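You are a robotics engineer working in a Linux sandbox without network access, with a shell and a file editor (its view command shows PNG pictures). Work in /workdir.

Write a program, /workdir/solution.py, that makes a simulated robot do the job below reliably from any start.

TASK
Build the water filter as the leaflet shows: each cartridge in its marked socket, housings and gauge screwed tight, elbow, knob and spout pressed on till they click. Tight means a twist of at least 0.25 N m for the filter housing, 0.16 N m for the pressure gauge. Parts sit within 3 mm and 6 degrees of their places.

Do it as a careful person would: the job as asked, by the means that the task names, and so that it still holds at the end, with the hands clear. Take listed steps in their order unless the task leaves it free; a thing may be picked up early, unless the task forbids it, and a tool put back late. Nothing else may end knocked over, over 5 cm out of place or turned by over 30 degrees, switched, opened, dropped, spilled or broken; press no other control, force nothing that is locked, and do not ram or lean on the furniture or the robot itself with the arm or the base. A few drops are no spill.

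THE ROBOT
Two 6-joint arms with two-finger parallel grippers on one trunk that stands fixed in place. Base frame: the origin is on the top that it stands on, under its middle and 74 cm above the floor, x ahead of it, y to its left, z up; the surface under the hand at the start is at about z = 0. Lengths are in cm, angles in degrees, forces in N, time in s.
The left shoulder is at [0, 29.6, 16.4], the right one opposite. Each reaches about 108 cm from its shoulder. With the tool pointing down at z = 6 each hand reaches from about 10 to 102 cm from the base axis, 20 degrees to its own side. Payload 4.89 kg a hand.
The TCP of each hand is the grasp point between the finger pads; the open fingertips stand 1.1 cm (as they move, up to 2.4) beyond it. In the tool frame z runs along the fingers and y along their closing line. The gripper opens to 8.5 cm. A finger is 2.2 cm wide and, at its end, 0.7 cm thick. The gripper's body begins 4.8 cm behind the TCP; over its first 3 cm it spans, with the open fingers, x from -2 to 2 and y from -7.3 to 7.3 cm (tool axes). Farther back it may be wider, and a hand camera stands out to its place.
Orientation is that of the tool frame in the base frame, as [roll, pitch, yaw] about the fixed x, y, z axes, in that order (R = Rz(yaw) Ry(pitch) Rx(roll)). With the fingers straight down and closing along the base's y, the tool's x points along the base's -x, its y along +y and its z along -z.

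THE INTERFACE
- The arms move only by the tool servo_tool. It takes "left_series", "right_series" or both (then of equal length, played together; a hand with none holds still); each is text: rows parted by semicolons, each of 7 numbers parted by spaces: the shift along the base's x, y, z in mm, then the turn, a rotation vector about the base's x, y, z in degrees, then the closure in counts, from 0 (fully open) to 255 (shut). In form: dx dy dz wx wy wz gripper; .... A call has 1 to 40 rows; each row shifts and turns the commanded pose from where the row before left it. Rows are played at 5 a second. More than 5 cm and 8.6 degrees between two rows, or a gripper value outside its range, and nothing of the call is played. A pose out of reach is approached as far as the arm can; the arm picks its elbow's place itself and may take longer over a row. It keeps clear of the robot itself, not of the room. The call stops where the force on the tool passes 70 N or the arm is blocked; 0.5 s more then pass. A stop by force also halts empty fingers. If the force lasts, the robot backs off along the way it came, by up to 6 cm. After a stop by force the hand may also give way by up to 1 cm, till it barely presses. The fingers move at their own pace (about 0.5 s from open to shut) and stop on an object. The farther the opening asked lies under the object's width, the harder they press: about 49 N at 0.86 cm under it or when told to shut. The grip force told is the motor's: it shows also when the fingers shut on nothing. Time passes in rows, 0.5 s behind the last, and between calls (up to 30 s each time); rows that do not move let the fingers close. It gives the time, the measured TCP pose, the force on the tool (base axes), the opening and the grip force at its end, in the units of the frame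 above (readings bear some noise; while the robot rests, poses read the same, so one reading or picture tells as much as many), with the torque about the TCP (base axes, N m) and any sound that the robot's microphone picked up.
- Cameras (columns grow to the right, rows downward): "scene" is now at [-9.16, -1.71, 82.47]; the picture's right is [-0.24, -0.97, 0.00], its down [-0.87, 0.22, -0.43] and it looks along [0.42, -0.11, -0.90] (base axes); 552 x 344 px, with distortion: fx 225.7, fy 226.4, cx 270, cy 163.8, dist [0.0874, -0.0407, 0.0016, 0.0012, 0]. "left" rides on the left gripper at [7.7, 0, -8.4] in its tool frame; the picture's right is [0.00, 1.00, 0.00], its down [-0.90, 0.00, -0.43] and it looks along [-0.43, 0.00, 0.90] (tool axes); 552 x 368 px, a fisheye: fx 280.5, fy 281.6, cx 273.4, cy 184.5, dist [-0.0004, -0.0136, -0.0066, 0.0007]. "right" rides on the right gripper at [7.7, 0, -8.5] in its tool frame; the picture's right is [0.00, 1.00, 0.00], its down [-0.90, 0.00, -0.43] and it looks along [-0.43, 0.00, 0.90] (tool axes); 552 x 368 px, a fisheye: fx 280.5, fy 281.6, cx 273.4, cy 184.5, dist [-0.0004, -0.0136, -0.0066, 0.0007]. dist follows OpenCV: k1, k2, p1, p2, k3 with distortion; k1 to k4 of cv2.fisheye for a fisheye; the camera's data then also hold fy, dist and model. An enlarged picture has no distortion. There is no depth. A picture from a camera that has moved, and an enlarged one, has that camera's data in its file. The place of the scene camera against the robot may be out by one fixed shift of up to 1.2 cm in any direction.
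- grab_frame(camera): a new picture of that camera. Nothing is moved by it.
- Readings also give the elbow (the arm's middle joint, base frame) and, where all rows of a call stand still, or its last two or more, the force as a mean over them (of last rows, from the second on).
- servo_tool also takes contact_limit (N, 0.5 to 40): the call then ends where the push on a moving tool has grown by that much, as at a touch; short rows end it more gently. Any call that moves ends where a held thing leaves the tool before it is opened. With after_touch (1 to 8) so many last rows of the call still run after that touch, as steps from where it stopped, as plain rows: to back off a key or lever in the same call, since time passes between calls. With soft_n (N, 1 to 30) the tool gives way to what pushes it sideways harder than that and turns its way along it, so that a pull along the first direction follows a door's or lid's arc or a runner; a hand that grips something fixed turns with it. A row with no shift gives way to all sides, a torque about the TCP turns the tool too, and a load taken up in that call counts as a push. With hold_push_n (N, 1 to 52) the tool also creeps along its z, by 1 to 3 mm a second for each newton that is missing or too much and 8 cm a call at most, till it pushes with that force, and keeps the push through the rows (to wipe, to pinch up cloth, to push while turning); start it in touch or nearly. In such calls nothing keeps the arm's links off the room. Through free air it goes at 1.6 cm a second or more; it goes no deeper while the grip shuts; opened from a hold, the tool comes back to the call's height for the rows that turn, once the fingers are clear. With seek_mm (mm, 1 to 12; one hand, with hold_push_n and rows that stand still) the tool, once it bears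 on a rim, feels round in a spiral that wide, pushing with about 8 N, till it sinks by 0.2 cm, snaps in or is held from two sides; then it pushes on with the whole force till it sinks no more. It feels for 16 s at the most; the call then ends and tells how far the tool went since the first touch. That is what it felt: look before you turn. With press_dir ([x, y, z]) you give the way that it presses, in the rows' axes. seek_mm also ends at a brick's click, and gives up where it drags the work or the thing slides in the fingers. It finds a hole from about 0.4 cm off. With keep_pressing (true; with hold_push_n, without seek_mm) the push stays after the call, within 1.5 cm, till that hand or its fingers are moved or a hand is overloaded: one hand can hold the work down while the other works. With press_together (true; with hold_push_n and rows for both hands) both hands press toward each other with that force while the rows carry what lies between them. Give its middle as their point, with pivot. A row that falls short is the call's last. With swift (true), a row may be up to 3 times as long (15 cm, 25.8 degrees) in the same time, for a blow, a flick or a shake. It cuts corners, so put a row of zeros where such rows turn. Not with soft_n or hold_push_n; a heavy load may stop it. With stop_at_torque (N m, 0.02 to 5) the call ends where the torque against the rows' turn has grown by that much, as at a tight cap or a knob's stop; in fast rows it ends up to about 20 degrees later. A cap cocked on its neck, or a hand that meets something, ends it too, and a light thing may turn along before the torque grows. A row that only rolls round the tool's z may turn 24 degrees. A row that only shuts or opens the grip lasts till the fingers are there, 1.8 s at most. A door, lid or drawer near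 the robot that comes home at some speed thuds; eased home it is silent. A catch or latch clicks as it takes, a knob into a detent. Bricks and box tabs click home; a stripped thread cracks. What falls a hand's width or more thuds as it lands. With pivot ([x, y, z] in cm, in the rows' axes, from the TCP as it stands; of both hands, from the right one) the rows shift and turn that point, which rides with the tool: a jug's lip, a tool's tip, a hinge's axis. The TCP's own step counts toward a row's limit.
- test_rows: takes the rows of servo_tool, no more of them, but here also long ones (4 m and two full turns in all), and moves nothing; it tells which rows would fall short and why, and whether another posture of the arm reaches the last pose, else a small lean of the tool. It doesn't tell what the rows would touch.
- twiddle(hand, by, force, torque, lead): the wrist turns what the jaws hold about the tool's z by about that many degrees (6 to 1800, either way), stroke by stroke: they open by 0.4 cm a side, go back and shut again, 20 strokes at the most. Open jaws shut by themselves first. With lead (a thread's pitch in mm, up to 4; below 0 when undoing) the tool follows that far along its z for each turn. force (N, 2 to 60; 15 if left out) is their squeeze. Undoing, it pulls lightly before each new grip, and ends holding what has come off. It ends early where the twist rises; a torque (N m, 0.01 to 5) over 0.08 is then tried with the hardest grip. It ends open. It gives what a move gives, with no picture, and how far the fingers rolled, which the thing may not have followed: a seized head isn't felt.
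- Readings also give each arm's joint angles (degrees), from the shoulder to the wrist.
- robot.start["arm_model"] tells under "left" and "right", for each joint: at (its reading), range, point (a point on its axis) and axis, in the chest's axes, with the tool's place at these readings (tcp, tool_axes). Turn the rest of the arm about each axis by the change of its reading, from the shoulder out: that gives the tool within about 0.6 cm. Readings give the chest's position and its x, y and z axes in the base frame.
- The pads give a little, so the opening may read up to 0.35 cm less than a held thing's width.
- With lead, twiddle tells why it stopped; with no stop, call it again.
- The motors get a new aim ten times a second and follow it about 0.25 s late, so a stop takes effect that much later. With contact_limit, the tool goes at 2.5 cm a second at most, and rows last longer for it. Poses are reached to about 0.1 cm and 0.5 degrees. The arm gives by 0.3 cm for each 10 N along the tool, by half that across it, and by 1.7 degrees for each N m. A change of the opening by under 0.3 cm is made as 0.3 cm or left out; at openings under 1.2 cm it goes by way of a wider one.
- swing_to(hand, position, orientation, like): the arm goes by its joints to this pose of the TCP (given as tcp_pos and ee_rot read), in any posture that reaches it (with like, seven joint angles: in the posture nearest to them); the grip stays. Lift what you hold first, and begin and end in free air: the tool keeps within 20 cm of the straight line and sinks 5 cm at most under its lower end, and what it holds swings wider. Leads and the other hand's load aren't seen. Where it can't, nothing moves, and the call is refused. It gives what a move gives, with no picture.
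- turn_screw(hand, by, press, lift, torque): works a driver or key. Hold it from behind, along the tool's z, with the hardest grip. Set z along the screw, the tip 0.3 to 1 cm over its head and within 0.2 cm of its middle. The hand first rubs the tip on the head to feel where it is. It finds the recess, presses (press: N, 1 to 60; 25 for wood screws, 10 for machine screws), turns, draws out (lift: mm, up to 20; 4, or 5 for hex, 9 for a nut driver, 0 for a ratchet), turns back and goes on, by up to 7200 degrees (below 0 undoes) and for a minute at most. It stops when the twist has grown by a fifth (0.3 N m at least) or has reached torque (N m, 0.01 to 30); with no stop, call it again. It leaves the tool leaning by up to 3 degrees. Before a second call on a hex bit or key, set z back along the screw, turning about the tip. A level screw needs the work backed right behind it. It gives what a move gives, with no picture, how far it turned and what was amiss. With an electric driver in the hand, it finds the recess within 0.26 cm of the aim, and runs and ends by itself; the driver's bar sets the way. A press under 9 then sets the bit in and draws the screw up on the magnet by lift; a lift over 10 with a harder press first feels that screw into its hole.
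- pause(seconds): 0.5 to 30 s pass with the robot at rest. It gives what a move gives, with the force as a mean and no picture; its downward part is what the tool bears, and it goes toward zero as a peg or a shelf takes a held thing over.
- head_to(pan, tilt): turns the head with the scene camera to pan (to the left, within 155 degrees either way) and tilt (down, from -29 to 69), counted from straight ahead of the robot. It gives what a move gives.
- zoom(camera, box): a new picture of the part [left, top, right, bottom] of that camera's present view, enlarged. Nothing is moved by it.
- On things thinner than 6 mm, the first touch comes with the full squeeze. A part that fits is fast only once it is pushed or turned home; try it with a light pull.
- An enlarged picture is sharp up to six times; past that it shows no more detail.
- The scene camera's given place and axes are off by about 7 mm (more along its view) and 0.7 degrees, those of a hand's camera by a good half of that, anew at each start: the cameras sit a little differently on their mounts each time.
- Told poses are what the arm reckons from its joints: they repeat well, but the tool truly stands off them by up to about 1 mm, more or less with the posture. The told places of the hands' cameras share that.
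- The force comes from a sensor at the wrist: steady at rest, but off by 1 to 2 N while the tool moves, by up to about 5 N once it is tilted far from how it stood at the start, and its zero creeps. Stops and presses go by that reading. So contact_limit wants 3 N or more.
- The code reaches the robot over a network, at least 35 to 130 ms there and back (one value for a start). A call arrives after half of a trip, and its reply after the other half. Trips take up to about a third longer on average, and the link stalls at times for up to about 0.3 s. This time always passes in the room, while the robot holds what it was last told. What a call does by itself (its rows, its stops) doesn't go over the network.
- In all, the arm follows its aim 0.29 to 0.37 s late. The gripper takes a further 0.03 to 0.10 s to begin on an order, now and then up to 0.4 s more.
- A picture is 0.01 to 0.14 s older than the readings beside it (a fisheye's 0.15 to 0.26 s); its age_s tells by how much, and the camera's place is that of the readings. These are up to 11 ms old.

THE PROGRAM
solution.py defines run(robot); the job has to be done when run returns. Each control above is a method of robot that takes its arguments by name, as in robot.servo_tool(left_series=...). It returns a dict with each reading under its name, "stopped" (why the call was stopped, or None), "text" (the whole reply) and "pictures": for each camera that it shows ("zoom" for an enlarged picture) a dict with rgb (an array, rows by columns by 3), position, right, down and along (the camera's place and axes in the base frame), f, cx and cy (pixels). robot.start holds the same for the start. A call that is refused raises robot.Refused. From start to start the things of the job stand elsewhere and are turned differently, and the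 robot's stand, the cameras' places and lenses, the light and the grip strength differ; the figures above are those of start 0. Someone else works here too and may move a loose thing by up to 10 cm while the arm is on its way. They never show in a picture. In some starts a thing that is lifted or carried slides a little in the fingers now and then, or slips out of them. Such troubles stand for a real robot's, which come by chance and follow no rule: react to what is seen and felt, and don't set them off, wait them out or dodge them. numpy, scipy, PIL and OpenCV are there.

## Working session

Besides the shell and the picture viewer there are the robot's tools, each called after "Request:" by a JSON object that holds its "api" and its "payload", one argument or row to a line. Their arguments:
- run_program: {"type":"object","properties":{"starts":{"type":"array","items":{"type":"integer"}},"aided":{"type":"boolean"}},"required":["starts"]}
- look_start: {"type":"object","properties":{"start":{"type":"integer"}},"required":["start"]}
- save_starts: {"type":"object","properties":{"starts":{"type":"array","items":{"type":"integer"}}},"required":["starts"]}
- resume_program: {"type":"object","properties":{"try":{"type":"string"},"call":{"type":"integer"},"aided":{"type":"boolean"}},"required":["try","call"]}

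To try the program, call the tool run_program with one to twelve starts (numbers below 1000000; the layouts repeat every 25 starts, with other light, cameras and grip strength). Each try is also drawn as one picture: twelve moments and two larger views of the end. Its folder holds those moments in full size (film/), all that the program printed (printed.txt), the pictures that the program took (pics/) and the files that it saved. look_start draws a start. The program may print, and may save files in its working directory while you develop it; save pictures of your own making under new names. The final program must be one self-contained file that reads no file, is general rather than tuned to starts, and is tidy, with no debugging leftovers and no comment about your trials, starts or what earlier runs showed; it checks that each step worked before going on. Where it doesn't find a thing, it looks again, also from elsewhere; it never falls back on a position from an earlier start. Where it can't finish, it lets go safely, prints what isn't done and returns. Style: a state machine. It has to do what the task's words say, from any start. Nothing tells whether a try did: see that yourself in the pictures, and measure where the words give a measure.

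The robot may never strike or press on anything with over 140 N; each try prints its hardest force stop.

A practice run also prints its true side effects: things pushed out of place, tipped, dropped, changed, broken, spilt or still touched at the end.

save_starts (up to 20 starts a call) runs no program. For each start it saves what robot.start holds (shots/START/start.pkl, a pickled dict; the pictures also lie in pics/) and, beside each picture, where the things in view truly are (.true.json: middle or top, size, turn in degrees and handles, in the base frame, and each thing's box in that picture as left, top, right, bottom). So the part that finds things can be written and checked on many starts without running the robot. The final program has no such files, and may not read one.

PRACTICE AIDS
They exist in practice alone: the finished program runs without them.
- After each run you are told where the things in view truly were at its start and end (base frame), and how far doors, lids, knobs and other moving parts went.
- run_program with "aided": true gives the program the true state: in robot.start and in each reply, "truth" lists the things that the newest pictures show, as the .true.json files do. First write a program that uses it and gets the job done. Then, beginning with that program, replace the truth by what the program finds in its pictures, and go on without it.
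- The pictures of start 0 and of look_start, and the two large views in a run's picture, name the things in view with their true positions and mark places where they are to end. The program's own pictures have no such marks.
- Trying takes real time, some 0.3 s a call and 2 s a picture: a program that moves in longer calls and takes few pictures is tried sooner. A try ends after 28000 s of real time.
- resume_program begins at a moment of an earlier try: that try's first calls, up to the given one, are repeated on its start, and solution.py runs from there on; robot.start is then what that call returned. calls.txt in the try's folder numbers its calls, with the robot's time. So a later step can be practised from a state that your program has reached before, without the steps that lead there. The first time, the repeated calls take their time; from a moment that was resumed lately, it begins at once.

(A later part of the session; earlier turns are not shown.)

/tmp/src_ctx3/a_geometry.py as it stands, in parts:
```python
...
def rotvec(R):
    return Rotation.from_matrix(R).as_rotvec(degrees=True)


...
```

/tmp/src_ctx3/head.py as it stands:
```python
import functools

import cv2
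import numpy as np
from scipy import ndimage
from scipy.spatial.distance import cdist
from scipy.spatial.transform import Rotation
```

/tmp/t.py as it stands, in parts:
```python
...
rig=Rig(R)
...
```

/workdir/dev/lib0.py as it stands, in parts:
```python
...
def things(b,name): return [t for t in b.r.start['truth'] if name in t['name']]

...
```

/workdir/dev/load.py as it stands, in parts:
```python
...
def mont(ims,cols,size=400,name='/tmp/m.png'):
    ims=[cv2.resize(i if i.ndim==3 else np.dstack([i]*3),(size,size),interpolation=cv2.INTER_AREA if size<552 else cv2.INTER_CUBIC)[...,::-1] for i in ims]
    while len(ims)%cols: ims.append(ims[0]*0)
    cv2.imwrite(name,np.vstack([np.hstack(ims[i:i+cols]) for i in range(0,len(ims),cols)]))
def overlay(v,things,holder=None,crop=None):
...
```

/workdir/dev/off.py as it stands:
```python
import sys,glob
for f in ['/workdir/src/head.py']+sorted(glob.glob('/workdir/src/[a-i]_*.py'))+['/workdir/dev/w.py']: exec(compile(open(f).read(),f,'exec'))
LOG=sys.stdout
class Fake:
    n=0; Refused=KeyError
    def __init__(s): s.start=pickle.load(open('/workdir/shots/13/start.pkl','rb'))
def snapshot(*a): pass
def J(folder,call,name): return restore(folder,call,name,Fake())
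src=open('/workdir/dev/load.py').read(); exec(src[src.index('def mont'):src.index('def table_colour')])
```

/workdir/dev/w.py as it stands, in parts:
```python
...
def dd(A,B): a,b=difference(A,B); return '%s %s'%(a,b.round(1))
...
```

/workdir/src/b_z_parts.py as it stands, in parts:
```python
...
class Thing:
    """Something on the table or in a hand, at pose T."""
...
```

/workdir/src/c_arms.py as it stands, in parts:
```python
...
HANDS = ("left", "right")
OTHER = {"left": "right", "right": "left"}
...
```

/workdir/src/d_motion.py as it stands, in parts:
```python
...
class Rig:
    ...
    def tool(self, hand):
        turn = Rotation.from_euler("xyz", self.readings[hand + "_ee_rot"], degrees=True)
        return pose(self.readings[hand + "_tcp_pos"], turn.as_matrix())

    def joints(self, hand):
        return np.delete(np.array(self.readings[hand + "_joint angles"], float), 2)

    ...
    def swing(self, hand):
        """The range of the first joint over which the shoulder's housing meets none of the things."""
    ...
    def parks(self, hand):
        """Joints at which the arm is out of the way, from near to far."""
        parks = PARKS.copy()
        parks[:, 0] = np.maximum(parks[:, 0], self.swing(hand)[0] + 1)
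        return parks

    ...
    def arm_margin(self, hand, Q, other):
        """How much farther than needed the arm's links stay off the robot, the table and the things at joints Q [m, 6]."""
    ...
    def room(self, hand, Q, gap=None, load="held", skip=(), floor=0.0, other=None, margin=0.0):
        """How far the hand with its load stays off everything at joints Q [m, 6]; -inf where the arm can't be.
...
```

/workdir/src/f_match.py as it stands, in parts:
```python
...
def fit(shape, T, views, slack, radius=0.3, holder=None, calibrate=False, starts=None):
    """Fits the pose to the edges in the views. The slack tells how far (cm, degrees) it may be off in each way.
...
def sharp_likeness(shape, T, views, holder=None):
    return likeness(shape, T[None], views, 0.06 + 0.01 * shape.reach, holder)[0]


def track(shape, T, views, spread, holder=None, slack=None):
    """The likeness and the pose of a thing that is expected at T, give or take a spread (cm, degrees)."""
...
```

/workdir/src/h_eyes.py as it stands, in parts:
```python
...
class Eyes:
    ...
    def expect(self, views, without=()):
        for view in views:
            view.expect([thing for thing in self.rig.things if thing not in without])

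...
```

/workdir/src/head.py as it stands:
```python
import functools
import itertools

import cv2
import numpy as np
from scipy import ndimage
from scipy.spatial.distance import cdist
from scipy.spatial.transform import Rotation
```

```bash
cd /workdir; sed -n '/^INSERT #444/,/^RECOVER #541/p' runs/027*/log.txt | sed 's/  */ /g; s/the commanded pose.*//' | cut -c1-190 | head -100
```

```text
INSERT #444 t906 cpu22 housing
 #445 r n16 contac=3.5 [38.62, 4.38, 14.67] [-179.4, 0.6, 150.1] F [-1.4, -3.3, 1.2] T [0.22, -0.03, -0.01] g 5.75 55.0 ['stopped in row 8 (right hand): touch the tool got']
 #446 r n6 hold_p=9 [38.62, 4.38, 14.66] [-179.4, 0.6, 150.0] F [-1.6, -2.9, 7.7] T [0.15, 0.04, -0.03] g 5.75 55.2 
 #447 r n18 hold_p=9 [38.74, 4.41, 14.58] [-179.5, 0.5, 60.3] F [0.8, -0.8, 7.4] T [-0.15, -0.26, 0.03] g 5.75 55.5 
 #448 r n1 [38.74, 4.41, 14.58] [-179.5, 0.5, 60.3] F [2.4, 0.3, 3.5] T [0.05, 0.01, 0.01] g 5.75 55.5 
 #449 r n1 [38.74, 4.41, 14.59] [-179.5, 0.5, 60.3] F [0.1, -1.1, 4.2] T [0.07, 0.04, 0.01] g 5.75 55.3 
 #450 r n1 [38.74, 4.41, 14.59] [-179.5, 0.5, 60.3] F [0.8, -0.4, -1.3] T [0.11, 0.03, -0.01] g 5.75 55.4 
 #451 r n1 [38.74, 4.41, 14.59] [-179.5, 0.5, 60.3] F [0.5, -0.6, 1.2] T [0.09, 0.06, -0.02] g 6.75 0.1 
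 #452 r n5 [38.72, 4.41, 19.51] [-179.5, 0.5, 60.3] F [-0.3, -0.3, 0.5] T [0.05, -0.05, -0.04] g 6.75 0.0 
SCREW #452 t920 cpu23 housing
 #453 r n1 [38.72, 4.41, 19.47] [-179.5, 0.5, 60.3] F [-0.2, -0.6, 0.1] T [0.08, -0.04, -0.03] g 6.75 0.0 
 #454 r n21 [38.66, 4.28, 17.57] [-179.6, 0.1, -150.2] F [-0.2, -0.3, 0.8] T [0.05, -0.04, -0.03] g 6.75 0.1 
 #455 r n2 [38.5, 4.22, 17.69] [179.8, 0.1, -149.7] F [-0.1, -0.5, 0.4] T [0.07, -0.01, -0.01] g 6.75 0.0 
 #456 r n2 [38.53, 4.25, 17.67] [179.8, 0.1, -150.2] F [-0.6, -0.1, 0.4] T [0.01, -0.09, -0.01] g 6.75 0.0 
 #457 r n11 contac=5.0 [38.56, 4.29, 13.71] [-179.7, 0.0, -150.2] F [-0.1, -0.4, 1.5] T [0.06, -0.01, 0.0] g 6.75 0.0 
 #458 r n1 [38.56, 4.29, 13.72] [-179.7, 0.1, -149.7] F [0.1, -0.6, 1.4] T [0.06, -0.03, 0.01] g 5.75 16.5 
 #459 r n20 stop_a=0.2 [38.74, 4.43, 13.62] [-179.9, -0.6, 60.0] F [5.0, 2.8, 2.3] T [0.12, -0.12, 0.04] g 5.75 16.9 
 #460 r n8 [38.37, 4.18, 13.54] [-179.8, 0.3, -149.9] F [0.0, -1.0, 0.5] T [0.16, 0.0, -0.02] g 6.72 0.0 
 #461 r n2 [38.55, 4.29, 13.75] [-179.8, 0.3, -150.1] F [-0.3, -0.2, 1.3] T [0.03, -0.03, -0.02] g 6.72 0.1 
 #462 r n2 [38.51, 4.23, 13.59] [179.6, -0.1, -150.1] F [-0.6, -0.9, 0.1] T [0.14, -0.08, -0.01] g 6.72 0.1 
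 #463 r n2 [38.62, 4.28, 13.7] [-179.9, -0.2, -150.1] F [-0.7, 0.3, -0.3] T [-0.04, -0.08, -0.01] g 6.72 0.1 
 #464 r n1 [38.62, 4.27, 13.72] [-179.9, -0.2, -150.1] F [-0.5, 0.1, 0.4] T [-0.03, -0.05, -0.02] g 5.75 18.3 
 #465 r n20 stop_a=0.2 [38.71, 4.39, 13.61] [-179.9, -0.4, 60.0] F [6.5, 3.0, 2.4] T [0.08, -0.14, 0.03] g 5.75 18.3 
 #466 r n8 [38.46, 4.16, 13.57] [-179.9, 0.2, -149.7] F [-0.2, -0.2, 0.8] T [0.04, -0.02, -0.02] g 6.72 0.2 
 #467 r n2 [38.52, 4.3, 13.65] [-179.8, 0.2, -149.9] F [-0.3, -0.3, 0.2] T [0.04, -0.03, -0.01] g 6.72 0.0 
 #468 r n2 [38.55, 4.3, 13.64] [179.6, -0.2, -150.3] F [-0.7, -0.5, 0.6] T [0.06, -0.11, -0.02] g 6.72 0.1 
 #469 r n2 [38.57, 4.22, 13.68] [-179.8, 0.2, -149.8] F [0.2, -0.2, 1.1] T [0.02, 0.03, -0.03] g 6.72 0.1 
 #470 r n1 [38.56, 4.25, 13.7] [-179.9, 0.2, -149.8] F [-1.0, 0.8, 1.9] T [0.14, 0.0, -0.01] g 5.75 18.9 
 #471 r n20 stop_a=0.2 [38.73, 4.41, 13.59] [180.0, -0.3, 59.9] F [3.7, 6.4, 2.0] T [0.02, -0.29, 0.03] g 5.75 18.5 
 #472 r n8 [38.33, 4.11, 13.51] [180.0, 0.2, -149.7] F [-0.1, -0.3, 1.1] T [0.04, -0.03, -0.03] g 6.72 0.0 
 #473 r n2 [38.56, 4.23, 13.71] [180.0, 0.2, -149.9] F [-1.0, -0.7, 0.2] T [0.12, -0.13, -0.03] g 6.72 0.1 
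 #474 r n2 [38.52, 4.34, 13.67] [-180.0, 0.2, -150.4] F [-0.3, 0.5, 0.7] T [-0.06, -0.04, -0.02] g 6.72 0.0 
 #475 r n2 [38.62, 4.24, 13.66] [179.9, -0.3, -149.9] F [-0.6, -0.3, 0.5] T [0.05, -0.09, -0.02] g 6.72 0.0 
 #476 r n1 [38.6, 4.26, 13.68] [179.9, -0.3, -149.9] F [-0.9, 0.6, 1.0] T [0.05, -0.02, -0.02] g 5.75 18.5 
 #477 r n20 stop_a=0.2 [38.71, 4.4, 13.59] [180.0, -0.5, 60.2] F [4.0, 5.4, 4.8] T [0.12, -0.26, 0.01] g 5.75 18.6 
 #478 r n8 [38.42, 4.12, 13.45] [-180.0, 0.4, -149.9] F [-0.4, -0.5, 0.5] T [0.07, -0.05, -0.04] g 6.72 0.0 
 #479 r n2 [38.6, 4.35, 13.71] [-179.9, -0.2, -150.0] F [-0.4, -0.6, 0.3] T [0.07, -0.07, -0.03] g 6.72 0.1 
 #480 r n2 [38.52, 4.2, 13.7] [-179.9, -0.2, -150.0] F [-0.8, -0.6, 0.4] T [0.09, -0.12, -0.01] g 6.72 0.1 
 #481 r n2 [38.55, 4.32, 13.65] [-179.8, 0.3, -150.0] F [0.0, -1.1, 0.6] T [0.15, -0.01, -0.01] g 6.72 0.0 
 #482 r n1 [38.57, 4.28, 13.67] [179.9, 0.4, -150.0] F [-0.9, -0.5, 1.2] T [0.06, -0.16, -0.01] g 5.75 18.8 
 #483 r n20 stop_a=0.2 [38.7, 4.41, 13.56] [179.8, 0.0, 59.5] F [3.8, 5.1, 0.9] T [0.15, -0.16, 0.01] g 5.75 18.7 
 #484 r n8 [38.46, 4.19, 13.45] [180.0, 0.3, -149.6] F [-0.2, -0.4, 1.2] T [0.06, -0.02, -0.03] g 6.72 0.1 
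 #485 r n2 [38.52, 4.2, 13.66] [-180.0, 0.3, -149.8] F [0.0, -0.4, 0.5] T [0.07, 0.01, -0.01] g 6.72 0.0 
 #486 r n2 [38.51, 4.32, 13.69] [179.9, -0.2, -150.3] F [-0.4, -0.7, 0.7] T [0.11, -0.09, -0.02] g 6.72 0.1 
 #487 r n2 [38.55, 4.24, 13.67] [-179.6, -0.2, -149.8] F [0.2, -0.3, 0.3] T [0.05, 0.02, -0.01] g 6.72 0.1 
 #488 r n1 [38.53, 4.27, 13.69] [-179.7, -0.2, -149.8] F [-1.3, 0.4, 0.8] T [0.22, 0.06, -0.06] g 5.75 18.0 
 #489 r n20 stop_a=0.2 [38.69, 4.43, 13.59] [-179.8, -0.3, 60.0] F [3.2, 6.1, 1.5] T [0.01, -0.4, 0.02] g 5.75 18.8 
 #490 r n8 [38.44, 4.18, 13.51] [-180.0, 0.4, -149.7] F [0.4, 0.1, 0.4] T [-0.02, 0.06, -0.01] g 6.72 0.0 
 #491 r n2 [38.6, 4.23, 13.74] [179.9, 0.0, -150.3] F [0.1, -0.2, 0.8] T [0.02, 0.0, -0.03] g 6.72 0.1 
 #492 r n2 [38.47, 4.29, 13.6] [179.9, 0.0, -149.8] F [-0.8, -1.0, 0.4] T [0.13, -0.12, -0.02] g 6.72 0.1 
 #493 r n2 [38.5, 4.3, 13.72] [-179.6, -0.1, -150.3] F [-0.6, -0.7, 0.6] T [0.08, -0.08, -0.02] g 6.72 0.1 
 #494 r n1 [38.52, 4.28, 13.73] [-179.5, -0.1, -150.3] F [0.2, -2.6, 0.9] T [0.09, -0.16, -0.07] g 5.75 19.0 
 #495 r n20 stop_a=0.2 [38.65, 4.42, 13.66] [-179.8, -0.2, 116.4] F [2.1, -1.9, 0.3] T [0.06, 0.03, -0.16] g 5.75 18.6 ['stopped in row 15 (right hand): the torque grew by the amount asked; 
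 #496 r n6 [38.5, 4.32, 13.62] [-179.9, -0.2, -149.6] F [-0.6, -0.1, 0.7] T [0.0, -0.08, -0.01] g 6.72 0.2 
 #497 r n2 [38.54, 4.21, 13.69] [-179.8, 0.3, -150.2] F [-1.0, -0.9, 1.1] T [0.12, -0.14, -0.03] g 6.72 0.0 
 #498 r n2 [38.54, 4.34, 13.69] [179.6, -0.1, -149.7] F [-0.4, -0.6, 0.4] T [0.08, -0.06, -0.04] g 6.72 0.0 
 #499 r n2 [38.57, 4.26, 13.66] [-179.9, -0.2, -150.2] F [-0.8, -0.1, 0.7] T [0.01, -0.11, -0.01] g 6.72 0.1 
 #500 r n1 [38.55, 4.28, 13.67] [180.0, -0.2, -150.2] F [-1.5, 1.0, 1.7] T [-0.24, -0.2, -0.01] g 5.75 18.6 
 #501 r n20 stop_a=0.2 [38.56, 4.29, 13.65] [-179.9, -0.2, -153.4] F [-0.3, 0.5, 0.5] T [-0.03, -0.04, -0.09] g 5.75 18.1 ['stopped in row 3 (right hand): the torque grew by the amount asked
 #502 r n2 [38.56, 4.28, 13.65] [-179.9, -0.2, -149.4] F [0.2, -0.1, 0.4] T [0.02, 0.01, -0.02] g 6.8 0.1 
 #503 r n2 [38.55, 4.27, 13.69] [-179.9, 0.3, -150.0] F [-0.7, -0.8, 0.4] T [0.14, -0.11, -0.01] g 6.8 0.0 
 #504 r n2 [38.55, 4.29, 13.69] [179.6, -0.1, -150.0] F [-0.9, -0.2, 0.6] T [0.03, -0.13, -0.02] g 6.8 0.0 
 #505 r n2 [38.54, 4.31, 13.61] [-179.9, -0.2, -149.9] F [0.7, -0.1, 0.4] T [0.02, 0.1, -0.01] g 6.8 0.0 
 #506 r n1 [38.56, 4.29, 13.63] [-179.9, -0.1, -150.0] F [0.4, -0.9, 1.2] T [-0.02, -0.04, -0.05] g 5.75 18.2 
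 #507 r n20 stop_a=0.2 [38.56, 4.3, 13.64] [-179.9, -0.1, -157.8] F [-0.7, -1.1, 0.9] T [0.13, -0.09, -0.05] g 5.64 16.9 ['stopped in row 3 (right hand): the torque grew by the amount asked;
 #508 r n2 [38.56, 4.3, 13.64] [-179.9, -0.1, -149.7] F [-0.2, -0.6, 0.3] T [0.08, -0.05, -0.01] g 6.72 0.1 
 #509 r n2 [38.56, 4.3, 13.63] [-179.9, -0.1, -150.3] F [-0.7, -0.2, 0.3] T [0.04, -0.1, -0.02] g 6.72 0.1 
 #510 r n2 [38.49, 4.27, 13.73] [179.6, -0.1, -149.8] F [-0.5, 0.5, 1.1] T [-0.07, -0.06, -0.03] g 6.72 0.0 
 #511 r n2 [38.56, 4.31, 13.6] [-179.8, 0.3, -149.8] F [-0.7, -0.4, 0.9] T [0.06, -0.11, -0.02] g 6.72 0.1 
 #512 r n1 [38.56, 4.32, 13.62] [-179.9, 0.3, -150.2] F [-0.1, 0.4, 0.3] T [0.1, 0.02, 0.0] g 5.75 18.4 
 #513 r n20 stop_a=0.2 [38.47, 4.3, 13.64] [180.0, 0.2, -159.8] F [-0.7, -1.0, 0.8] T [0.2, -0.04, -0.09] g 5.64 17.1 ['stopped in row 3 (right hand): the torque grew by the amount asked; 
 #514 r n2 [38.61, 4.21, 13.62] [180.0, 0.2, -149.9] F [-0.3, -0.6, 1.0] T [0.08, -0.03, -0.04] g 6.8 0.1 
 #515 r n2 [38.58, 4.36, 13.68] [179.9, -0.2, -149.9] F [-0.2, -0.3, 0.5] T [0.05, -0.04, -0.02] g 6.8 0.1 
 #516 r n2 [38.52, 4.22, 13.62] [-180.0, 0.3, -149.9] F [-0.6, -0.3, 1.2] T [0.06, -0.09, -0.01] g 6.8 0.1 
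 #517 r n2 [38.49, 4.3, 13.69] [-179.6, -0.3, -149.9] F [0.3, -0.4, 0.7] T [0.06, 0.04, -0.03] g 6.8 0.0 
 #518 r n1 [38.5, 4.29, 13.71] [-179.6, -0.3, -149.9] F [0.1, -1.3, 1.5] T [-0.21, -0.23, 0.0] g 5.75 19.1 
 #519 r n20 stop_a=0.2 [38.49, 4.29, 13.71] [-179.6, -0.3, -156.3] F [-0.5, -0.6, 1.3] T [0.16, 0.0, -0.11] g 5.72 16.5 ['stopped in row 3 (right hand): the torque grew by the amount asked; 
 #520 r n2 [38.61, 4.33, 13.6] [179.9, 0.2, -150.2] F [-0.3, -0.1, 0.4] T [0.01, -0.05, -0.01] g 6.75 0.0 
 #521 r n2 [38.57, 4.24, 13.71] [179.8, -0.2, -149.7] F [-0.4, -0.5, 0.1] T [0.06, -0.06, -0.01] g 6.75 0.0 
 #522 r n2 [38.53, 4.32, 13.72] [-179.6, 0.2, -150.2] F [0.1, 0.0, 0.7] T [0.01, 0.02, -0.02] g 6.75 0.1 
 #523 r n2 [38.47, 4.26, 13.58] [179.8, -0.2, -149.7] F [0.2, -0.6, -0.4] T [0.08, 0.03, -0.03] g 6.75 0.0 
 #524 r n1 [38.48, 4.25, 13.58] [179.8, -0.2, -149.7] F [0.1, -0.6, -0.4] T [0.15, 0.03, -0.08] g 5.75 18.5 
 #525 r n20 stop_a=0.2 [38.46, 4.26, 13.59] [179.8, -0.2, -155.9] F [-1.4, -0.1, 1.5] T [-0.06, -0.14, -0.09] g 5.72 16.4 ['stopped in row 3 (right hand): the torque grew by the amount asked
 #526 r n2 [38.54, 4.32, 13.72] [179.8, -0.2, -149.7] F [0.1, -0.9, 0.8] T [0.12, 0.01, -0.03] g 6.75 0.0 
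 #527 r n2 [38.55, 4.23, 13.58] [-179.6, 0.2, -149.7] F [-0.7, 0.3, 1.6] T [-0.04, -0.12, -0.02] g 6.75 0.1 
 #528 r n2 [38.55, 4.32, 13.68] [179.9, 0.2, -150.3] F [-0.1, -0.1, 0.7] T [0.0, -0.01, -0.01] g 6.75 0.0 
 #529 r n2 [38.59, 4.25, 13.66] [179.8, -0.2, -150.3] F [-0.6, -0.4, 0.4] T [0.04, -0.09, -0.02] g 6.75 0.0 
 #530 r n1 [38.55, 4.33, 13.69] [179.7, -0.2, -149.8] F [-1.3, 2.4, 0.1] T [0.26, 0.03, -0.01] g 5.75 18.2 
 #531 r n20 stop_a=0.2 [38.52, 4.32, 13.7] [179.7, -0.3, -155.8] F [-1.7, -1.1, 1.8] T [0.11, -0.08, -0.11] g 5.72 16.5 ['stopped in row 3 (right hand): the torque grew by the amount asked; 
 #532 r n2 [38.52, 4.31, 13.6] [-179.8, 0.2, -149.6] F [-0.2, -0.5, 0.3] T [0.08, -0.04, -0.01] g 6.75 0.1 
 #533 r n2 [38.6, 4.21, 13.68] [179.6, -0.3, -150.1] F [0.2, 0.0, 0.8] T [0.01, 0.02, -0.03] g 6.75 0.1 
 #534 r n2 [38.55, 4.34, 13.65] [-179.8, 0.2, -150.1] F [-0.7, 0.0, 0.4] T [0.0, -0.1, -0.01] g 6.75 0.1 
 #535 r n2 [38.56, 4.26, 13.72] [-179.8, 0.2, -150.1] F [-0.4, 0.4, 0.3] T [-0.05, -0.05, -0.03] g 6.75 0.1 
 #536 r n1 [38.53, 4.33, 13.71] [-179.9, 0.2, -149.6] F [-1.4, 3.1, 0.0] T [0.03, -0.07, -0.03] g 5.75 18.2 
 #537 r n20 stop_a=0.2 [38.48, 4.31, 13.71] [180.0, 0.1, -155.4] F [-2.5, -0.3, 0.9] T [-0.01, -0.05, -0.1] g 5.72 16.1 ['stopped in row 3 (right hand): the torque grew by the amount asked; 
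 #538 r n2 [38.53, 4.32, 13.61] [179.9, 0.1, -149.8] F [0.3, 0.2, 0.8] T [-0.02, 0.03, -0.01] g 6.75 0.1 
 #539 r n2 [38.56, 4.24, 13.71] [179.9, 0.1, -149.9] F [0.2, -0.4, 1.2] T [0.07, 0.02, -0.02] g 6.8 0.1 
 #540 r n2 [38.57, 4.26, 13.69] [-179.6, 0.0, -149.8] F [0.3, -0.5, 0.9] T [0.07, 0.02, -0.01] g 6.75 0.1 
 #541 r n2 [38.55, 4.35, 13.66] [179.9, 0.1, -150.4] F [-0.2, 0.0, 1.1] T [-0.01, -0.04, -0.01] g 6.75 0.0 
 !! Setback("the housing doesn't come tight") [('screw', 2096)]
```

View /workdir/runs/027_start13/film.png

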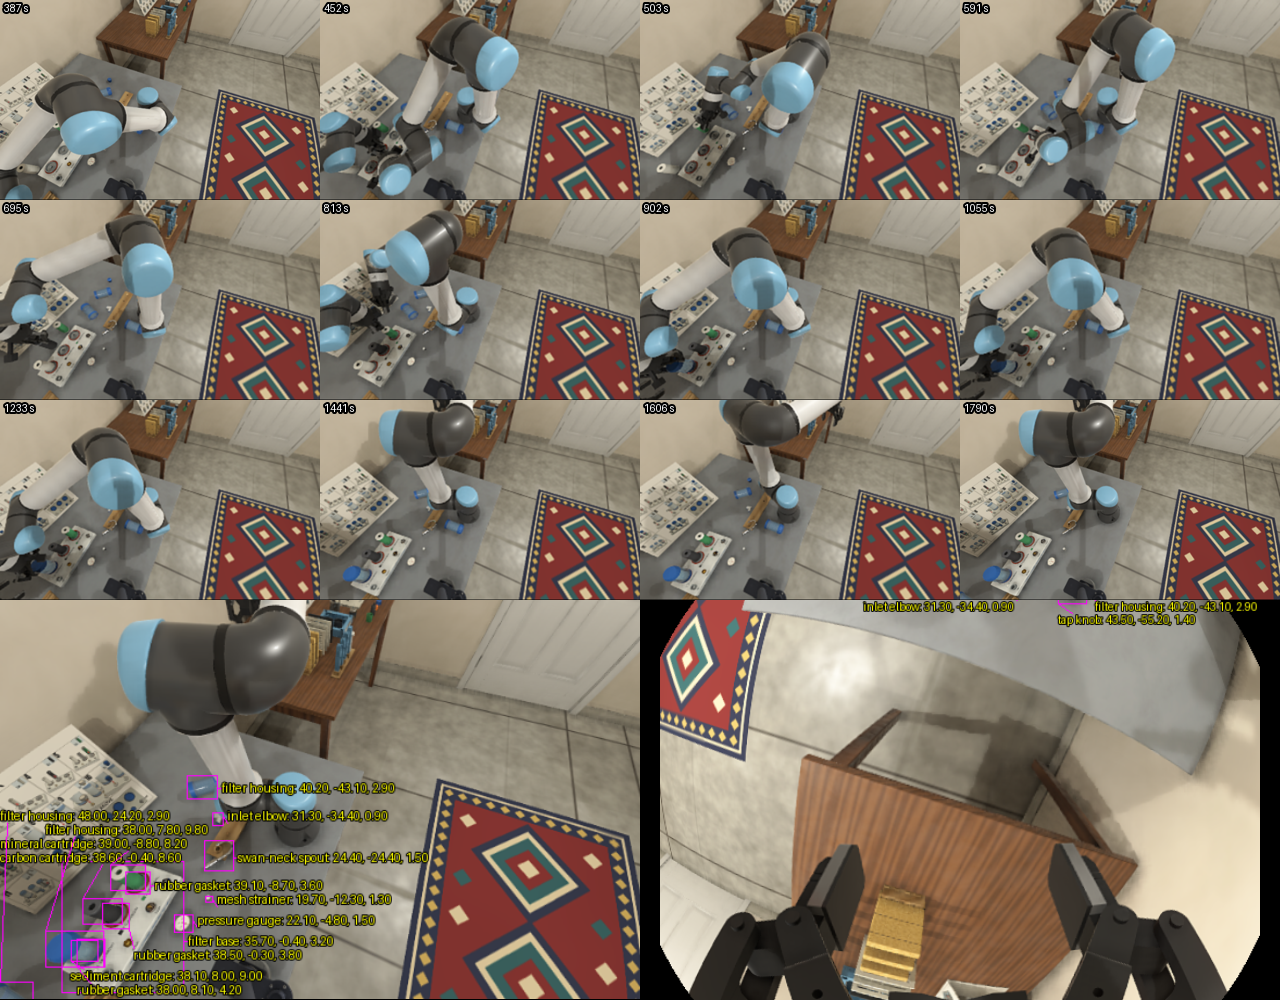

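```bash
cd /workdir && cat > /tmp/d.py <<'E'
exec(open('/workdir/dev/off.py').read())
ims=[]
j=J('027',807,'failed'); V=j.recent[-2:]; p=j.part; j.rig.things.append(p)
j.eyes.expect(V,[p]); print('nominal',sharp_likeness(p.shape,p.T,V),[sharp_likeness(p.shape,p.T,[v]) for v in V])
sc,T=track(p.shape,p.T,V,[.3,.3,.5,3,3,5]); print(sc,dd(p.T,T))
T2=fit(p.shape,p.T,V,np.array([.3,.3,.5,3,3,5]),.15); print(sharp_likeness(p.shape,T2,V),dd(p.T,T2))
for v in V: ims+= [overlay(v,[p],crop=1.3),overlay(v,[Thing('housing',T)],crop=1.3)]
mont(ims,4,450)
j=J('027',958,'failed'); rig=j.rig
for h in HANDS: print(h,rig.joints(h),rig.room(h,rig.joints(h)),rig.swing(h),rig.arm_margin(h,rig.joints(h)[None],rig.joints(OTHER[h])[None]))
print(rig.parks('right'),[rig.room('right',p) for p in rig.parks('right')])
print(rig.tool('left'))
E
python3 /tmp/d.py;  sed -n '/^PICK #949/,/^GIVE_UP/p' runs/027*/log.txt | grep "      #" | cut -c1-140
```

```text
nominal 0.37611052532159933 [np.float64(0.3800437124495484), np.float64(0.28274768781169146)]
0.5655144423286246 [ 0.09  0.71 -0.44] [ 6.7  1.3 -0. ]
0.4083604548736497 [ 0.03 -0.08 -0.06] [-0.4  0.1  0. ]
left [60.1 46.5 71.8 92.5 52.7 51.9] [1.85] (-180, 180) [0.38]
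right [  77.5  -23.1  135.3   85.9  109.  -127.1] [5.62] (-180, 180) [0.38]
[[ -70.   -5.   90.   85.   90.    0.]
 [-115.   -5.   90.   85.   90.    0.]
 [-162.   -5.   90.   85.   90.    0.]] [array([-inf]), array([36.54]), array([36.54])]
[[ -0.72  -0.01  -0.7   14.49]
 [ -0.01   1.    -0.   -29.22]
 [  0.7    0.    -0.72   5.4 ]
 [  0.     0.     0.     1.  ]]
      #950 l n1 [34.1, 80.01, 37.97] [179.9, 0.0, -110.2] F [-0.5, -0.5, 0.3] T [0.1, -0.03, -0.02] g 7.53 0.1 
      #951 l n34 [25.06, -29.16, 14.08] [179.8, -44.8, -179.4] F [1.1, -0.3, 1.4] T [0.07, 0.01, -0.05] g 7.53 0.1 
      #952 l n20 contac=5.0 [18.07, -29.17, 7.03] [179.9, -44.8, -179.4] F [0.1, -0.8, 0.6] T [0.1, -0.04, -0.1] g 7.53 0.3 
      #954 l n4 [17.07, -29.2, 6.06] [-179.5, -44.6, -179.8] F [0.1, -0.5, 1.0] T [0.08, -0.08, -0.07] g 7.53 0.1 
      #955 l n7 contac=4 [15.19, -29.18, 4.17] [-179.8, -44.2, -179.7] F [0.5, -0.9, 1.2] T [0.12, -0.03, -0.12] g 7.53 0.1 
      #956 l n10 contac=3.5 [14.47, -29.14, 3.48] [179.6, -44.3, -179.2] F [0.8, -1.0, 1.3] T [0.13, -0.02, -0.13] g 7.53 0.1 
      #957 l n1 [14.48, -29.14, 3.5] [179.6, -44.3, -179.2] F [0.9, -0.8, 2.2] T [0.16, -0.04, -0.16] g 5.83 51.0 
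      #958 l n5 [14.49, -29.22, 5.4] [179.6, -44.3, -179.2] F [0.2, -1.2, -0.2] T [0.14, -0.07, -0.14] g 5.83 51.0 
```

View /tmp/m.png

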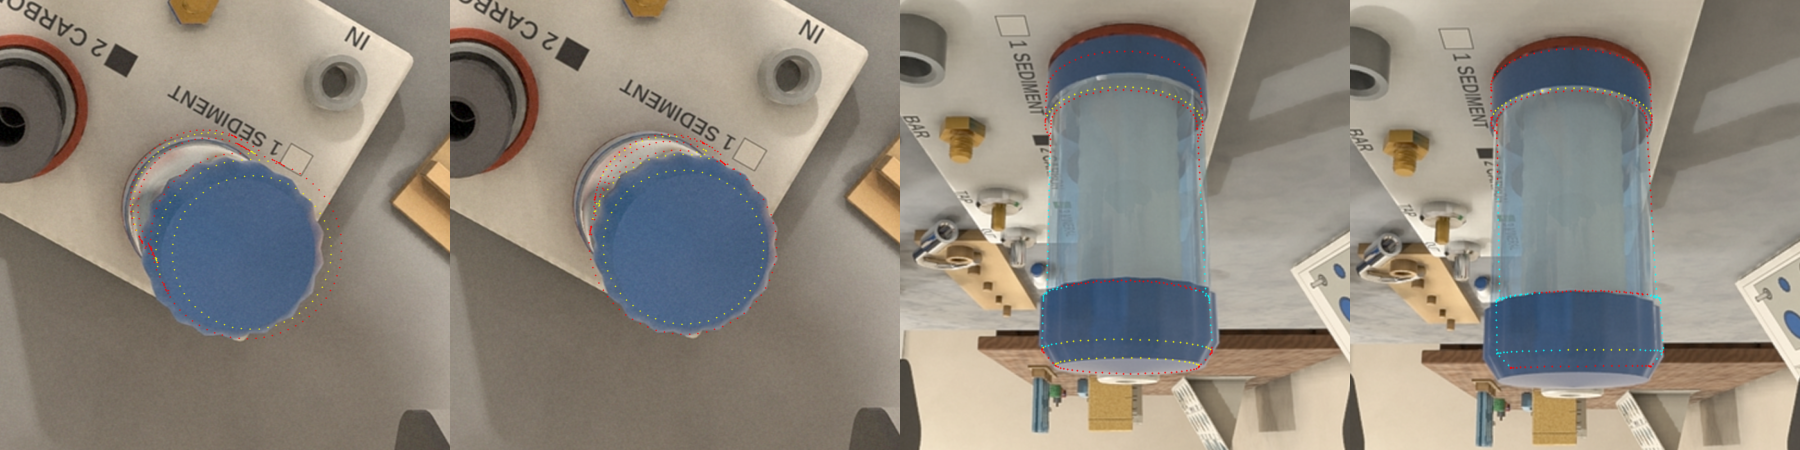

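```bash
cd /workdir && grep "anchor" runs/027*/log.txt | sed 's/  */ /g' | cut -c1-170 | sed -n '10,26p'; cat > /tmp/d.py <<'E'
exec(open('/workdir/dev/off.py').read())
for c,n in ((444,'insert'),(550,'screw'),(717,'screw'),(804,'inspect'),(807,'failed')):
    j=J('027',c,n); print(c,j.eyes.base.T[:3,3],rotvec(j.eyes.base.T[:3,:3]), j.eyes.base.T[2,:2]*57.3,[ (t['centre'],t['yaw'],t['tilt']) for t in j.rig.readings['truth'] if 'base' in t['name']])
j=J('027',804,'inspect'); ims=[]
for v in j.recent: j.eyes.expect([v],[j.eyes.base]); ims.append(overlay(v,[j.eyes.base]))
j=J('027',807,'failed')
for v in j.recent[-2:]: j.eyes.expect([v],[j.eyes.base]); ims.append(overlay(v,[j.eyes.base]))
mont(ims,3,600)
E
python3 /tmp/d.py
```

```text
 anchor #546 0.69 moved [-0.14 -0.08 0. ] [-0. 0. 0.1] nudges ['[-0. -0. -0.05]'] err [-0.21 -0.2 -0.08]
 anchor #550 0.69 moved [ 0.1 0.2 -0. ] [-0. 0. 0.3] nudges ['[-0.12 -0.04 -0.03]', '[0.04 0.07 0.05]'] err [-0.1 0. -0.08]
 anchor #637 0.71 moved [-0.16 -0.16 0. ] [-0. -0. -0.] nudges ['[-0. 0. -0.04]'] err [-0.26 -0.16 -0.08]
 anchor #641 0.69 moved [ 0.12 0.19 -0. ] [-0. 0. 0.3] nudges ['[-0.09 -0.04 -0.05]', '[0.03 0.02 0.04]'] err [-0.14 0.03 -0.09]
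 anchor #713 0.68 moved [-0.32 -0.17 0. ] [-0. 0. -0.] nudges ['[-0.01 -0.01 -0.08]'] err [-0.36 -0.14 -0.09]
 anchor #717 0.69 moved [0.31 0.24 0. ] [-0. 0. -0.] nudges ['[-0.08 0.03 -0.07]', '[0.07 0.01 0.03]'] err [-0.04 0.1 -0.09]
 anchor #804 0.56 moved [-0.14 -0.22 0. ] [0. 0. 0.2] nudges ['[-0.01 0. -0.09]'] err [-0.18 -0.12 -0.11]
 anchor #807 0.62 moved [ 0.02 0.14 -0. ] [-0. 0. 0.1] nudges ['[-0.16 -0.04 -0.11]', '[-0.02 -0.03 -0.06]'] err [-0.15 0.02 -0.16]
 anchor #840 0.53 moved [-0.14 3.43 0. ] [-0. 0. 2.9] nudges ['[-0.06 -0.05 -0.22]'] err [-0.26 -0.14 -0.82]
 anchor #844 0.42 moved [0.6 0.2 0. ] [ 0. -0. -0.6] nudges ['[-0.75 3.21 0.22]', '[-0.73 3.21 0.12]'] err [ 0.42 0.09 -1.23]
444 [35.73 -4.11 -0.03] [  0.01   0.02 -90.12] [-0.02 -0.01] [([35.9, -4.1, 2.7], -90.0, 0)]
550 [35.7  -4.   -0.03] [  0.01   0.02 -89.73] [-0.02 -0.01] [([35.8, -4.0, 2.7], -90.0, 0)]
717 [35.65 -3.9  -0.03] [  0.01   0.02 -89.5 ] [-0.03  0.03] [([35.7, -4.0, 2.7], -89.0, 0)]
804 [35.51 -4.12 -0.03] [  0.01   0.02 -89.34] [-0.05  0.11] [([35.7, -4.0, 2.7], -89.0, 0)]
807 [35.53 -3.98 -0.03] [  0.01   0.02 -89.19] [-0.12  0.36] [([35.7, -4.0, 2.7], -89.0, 0)]
```

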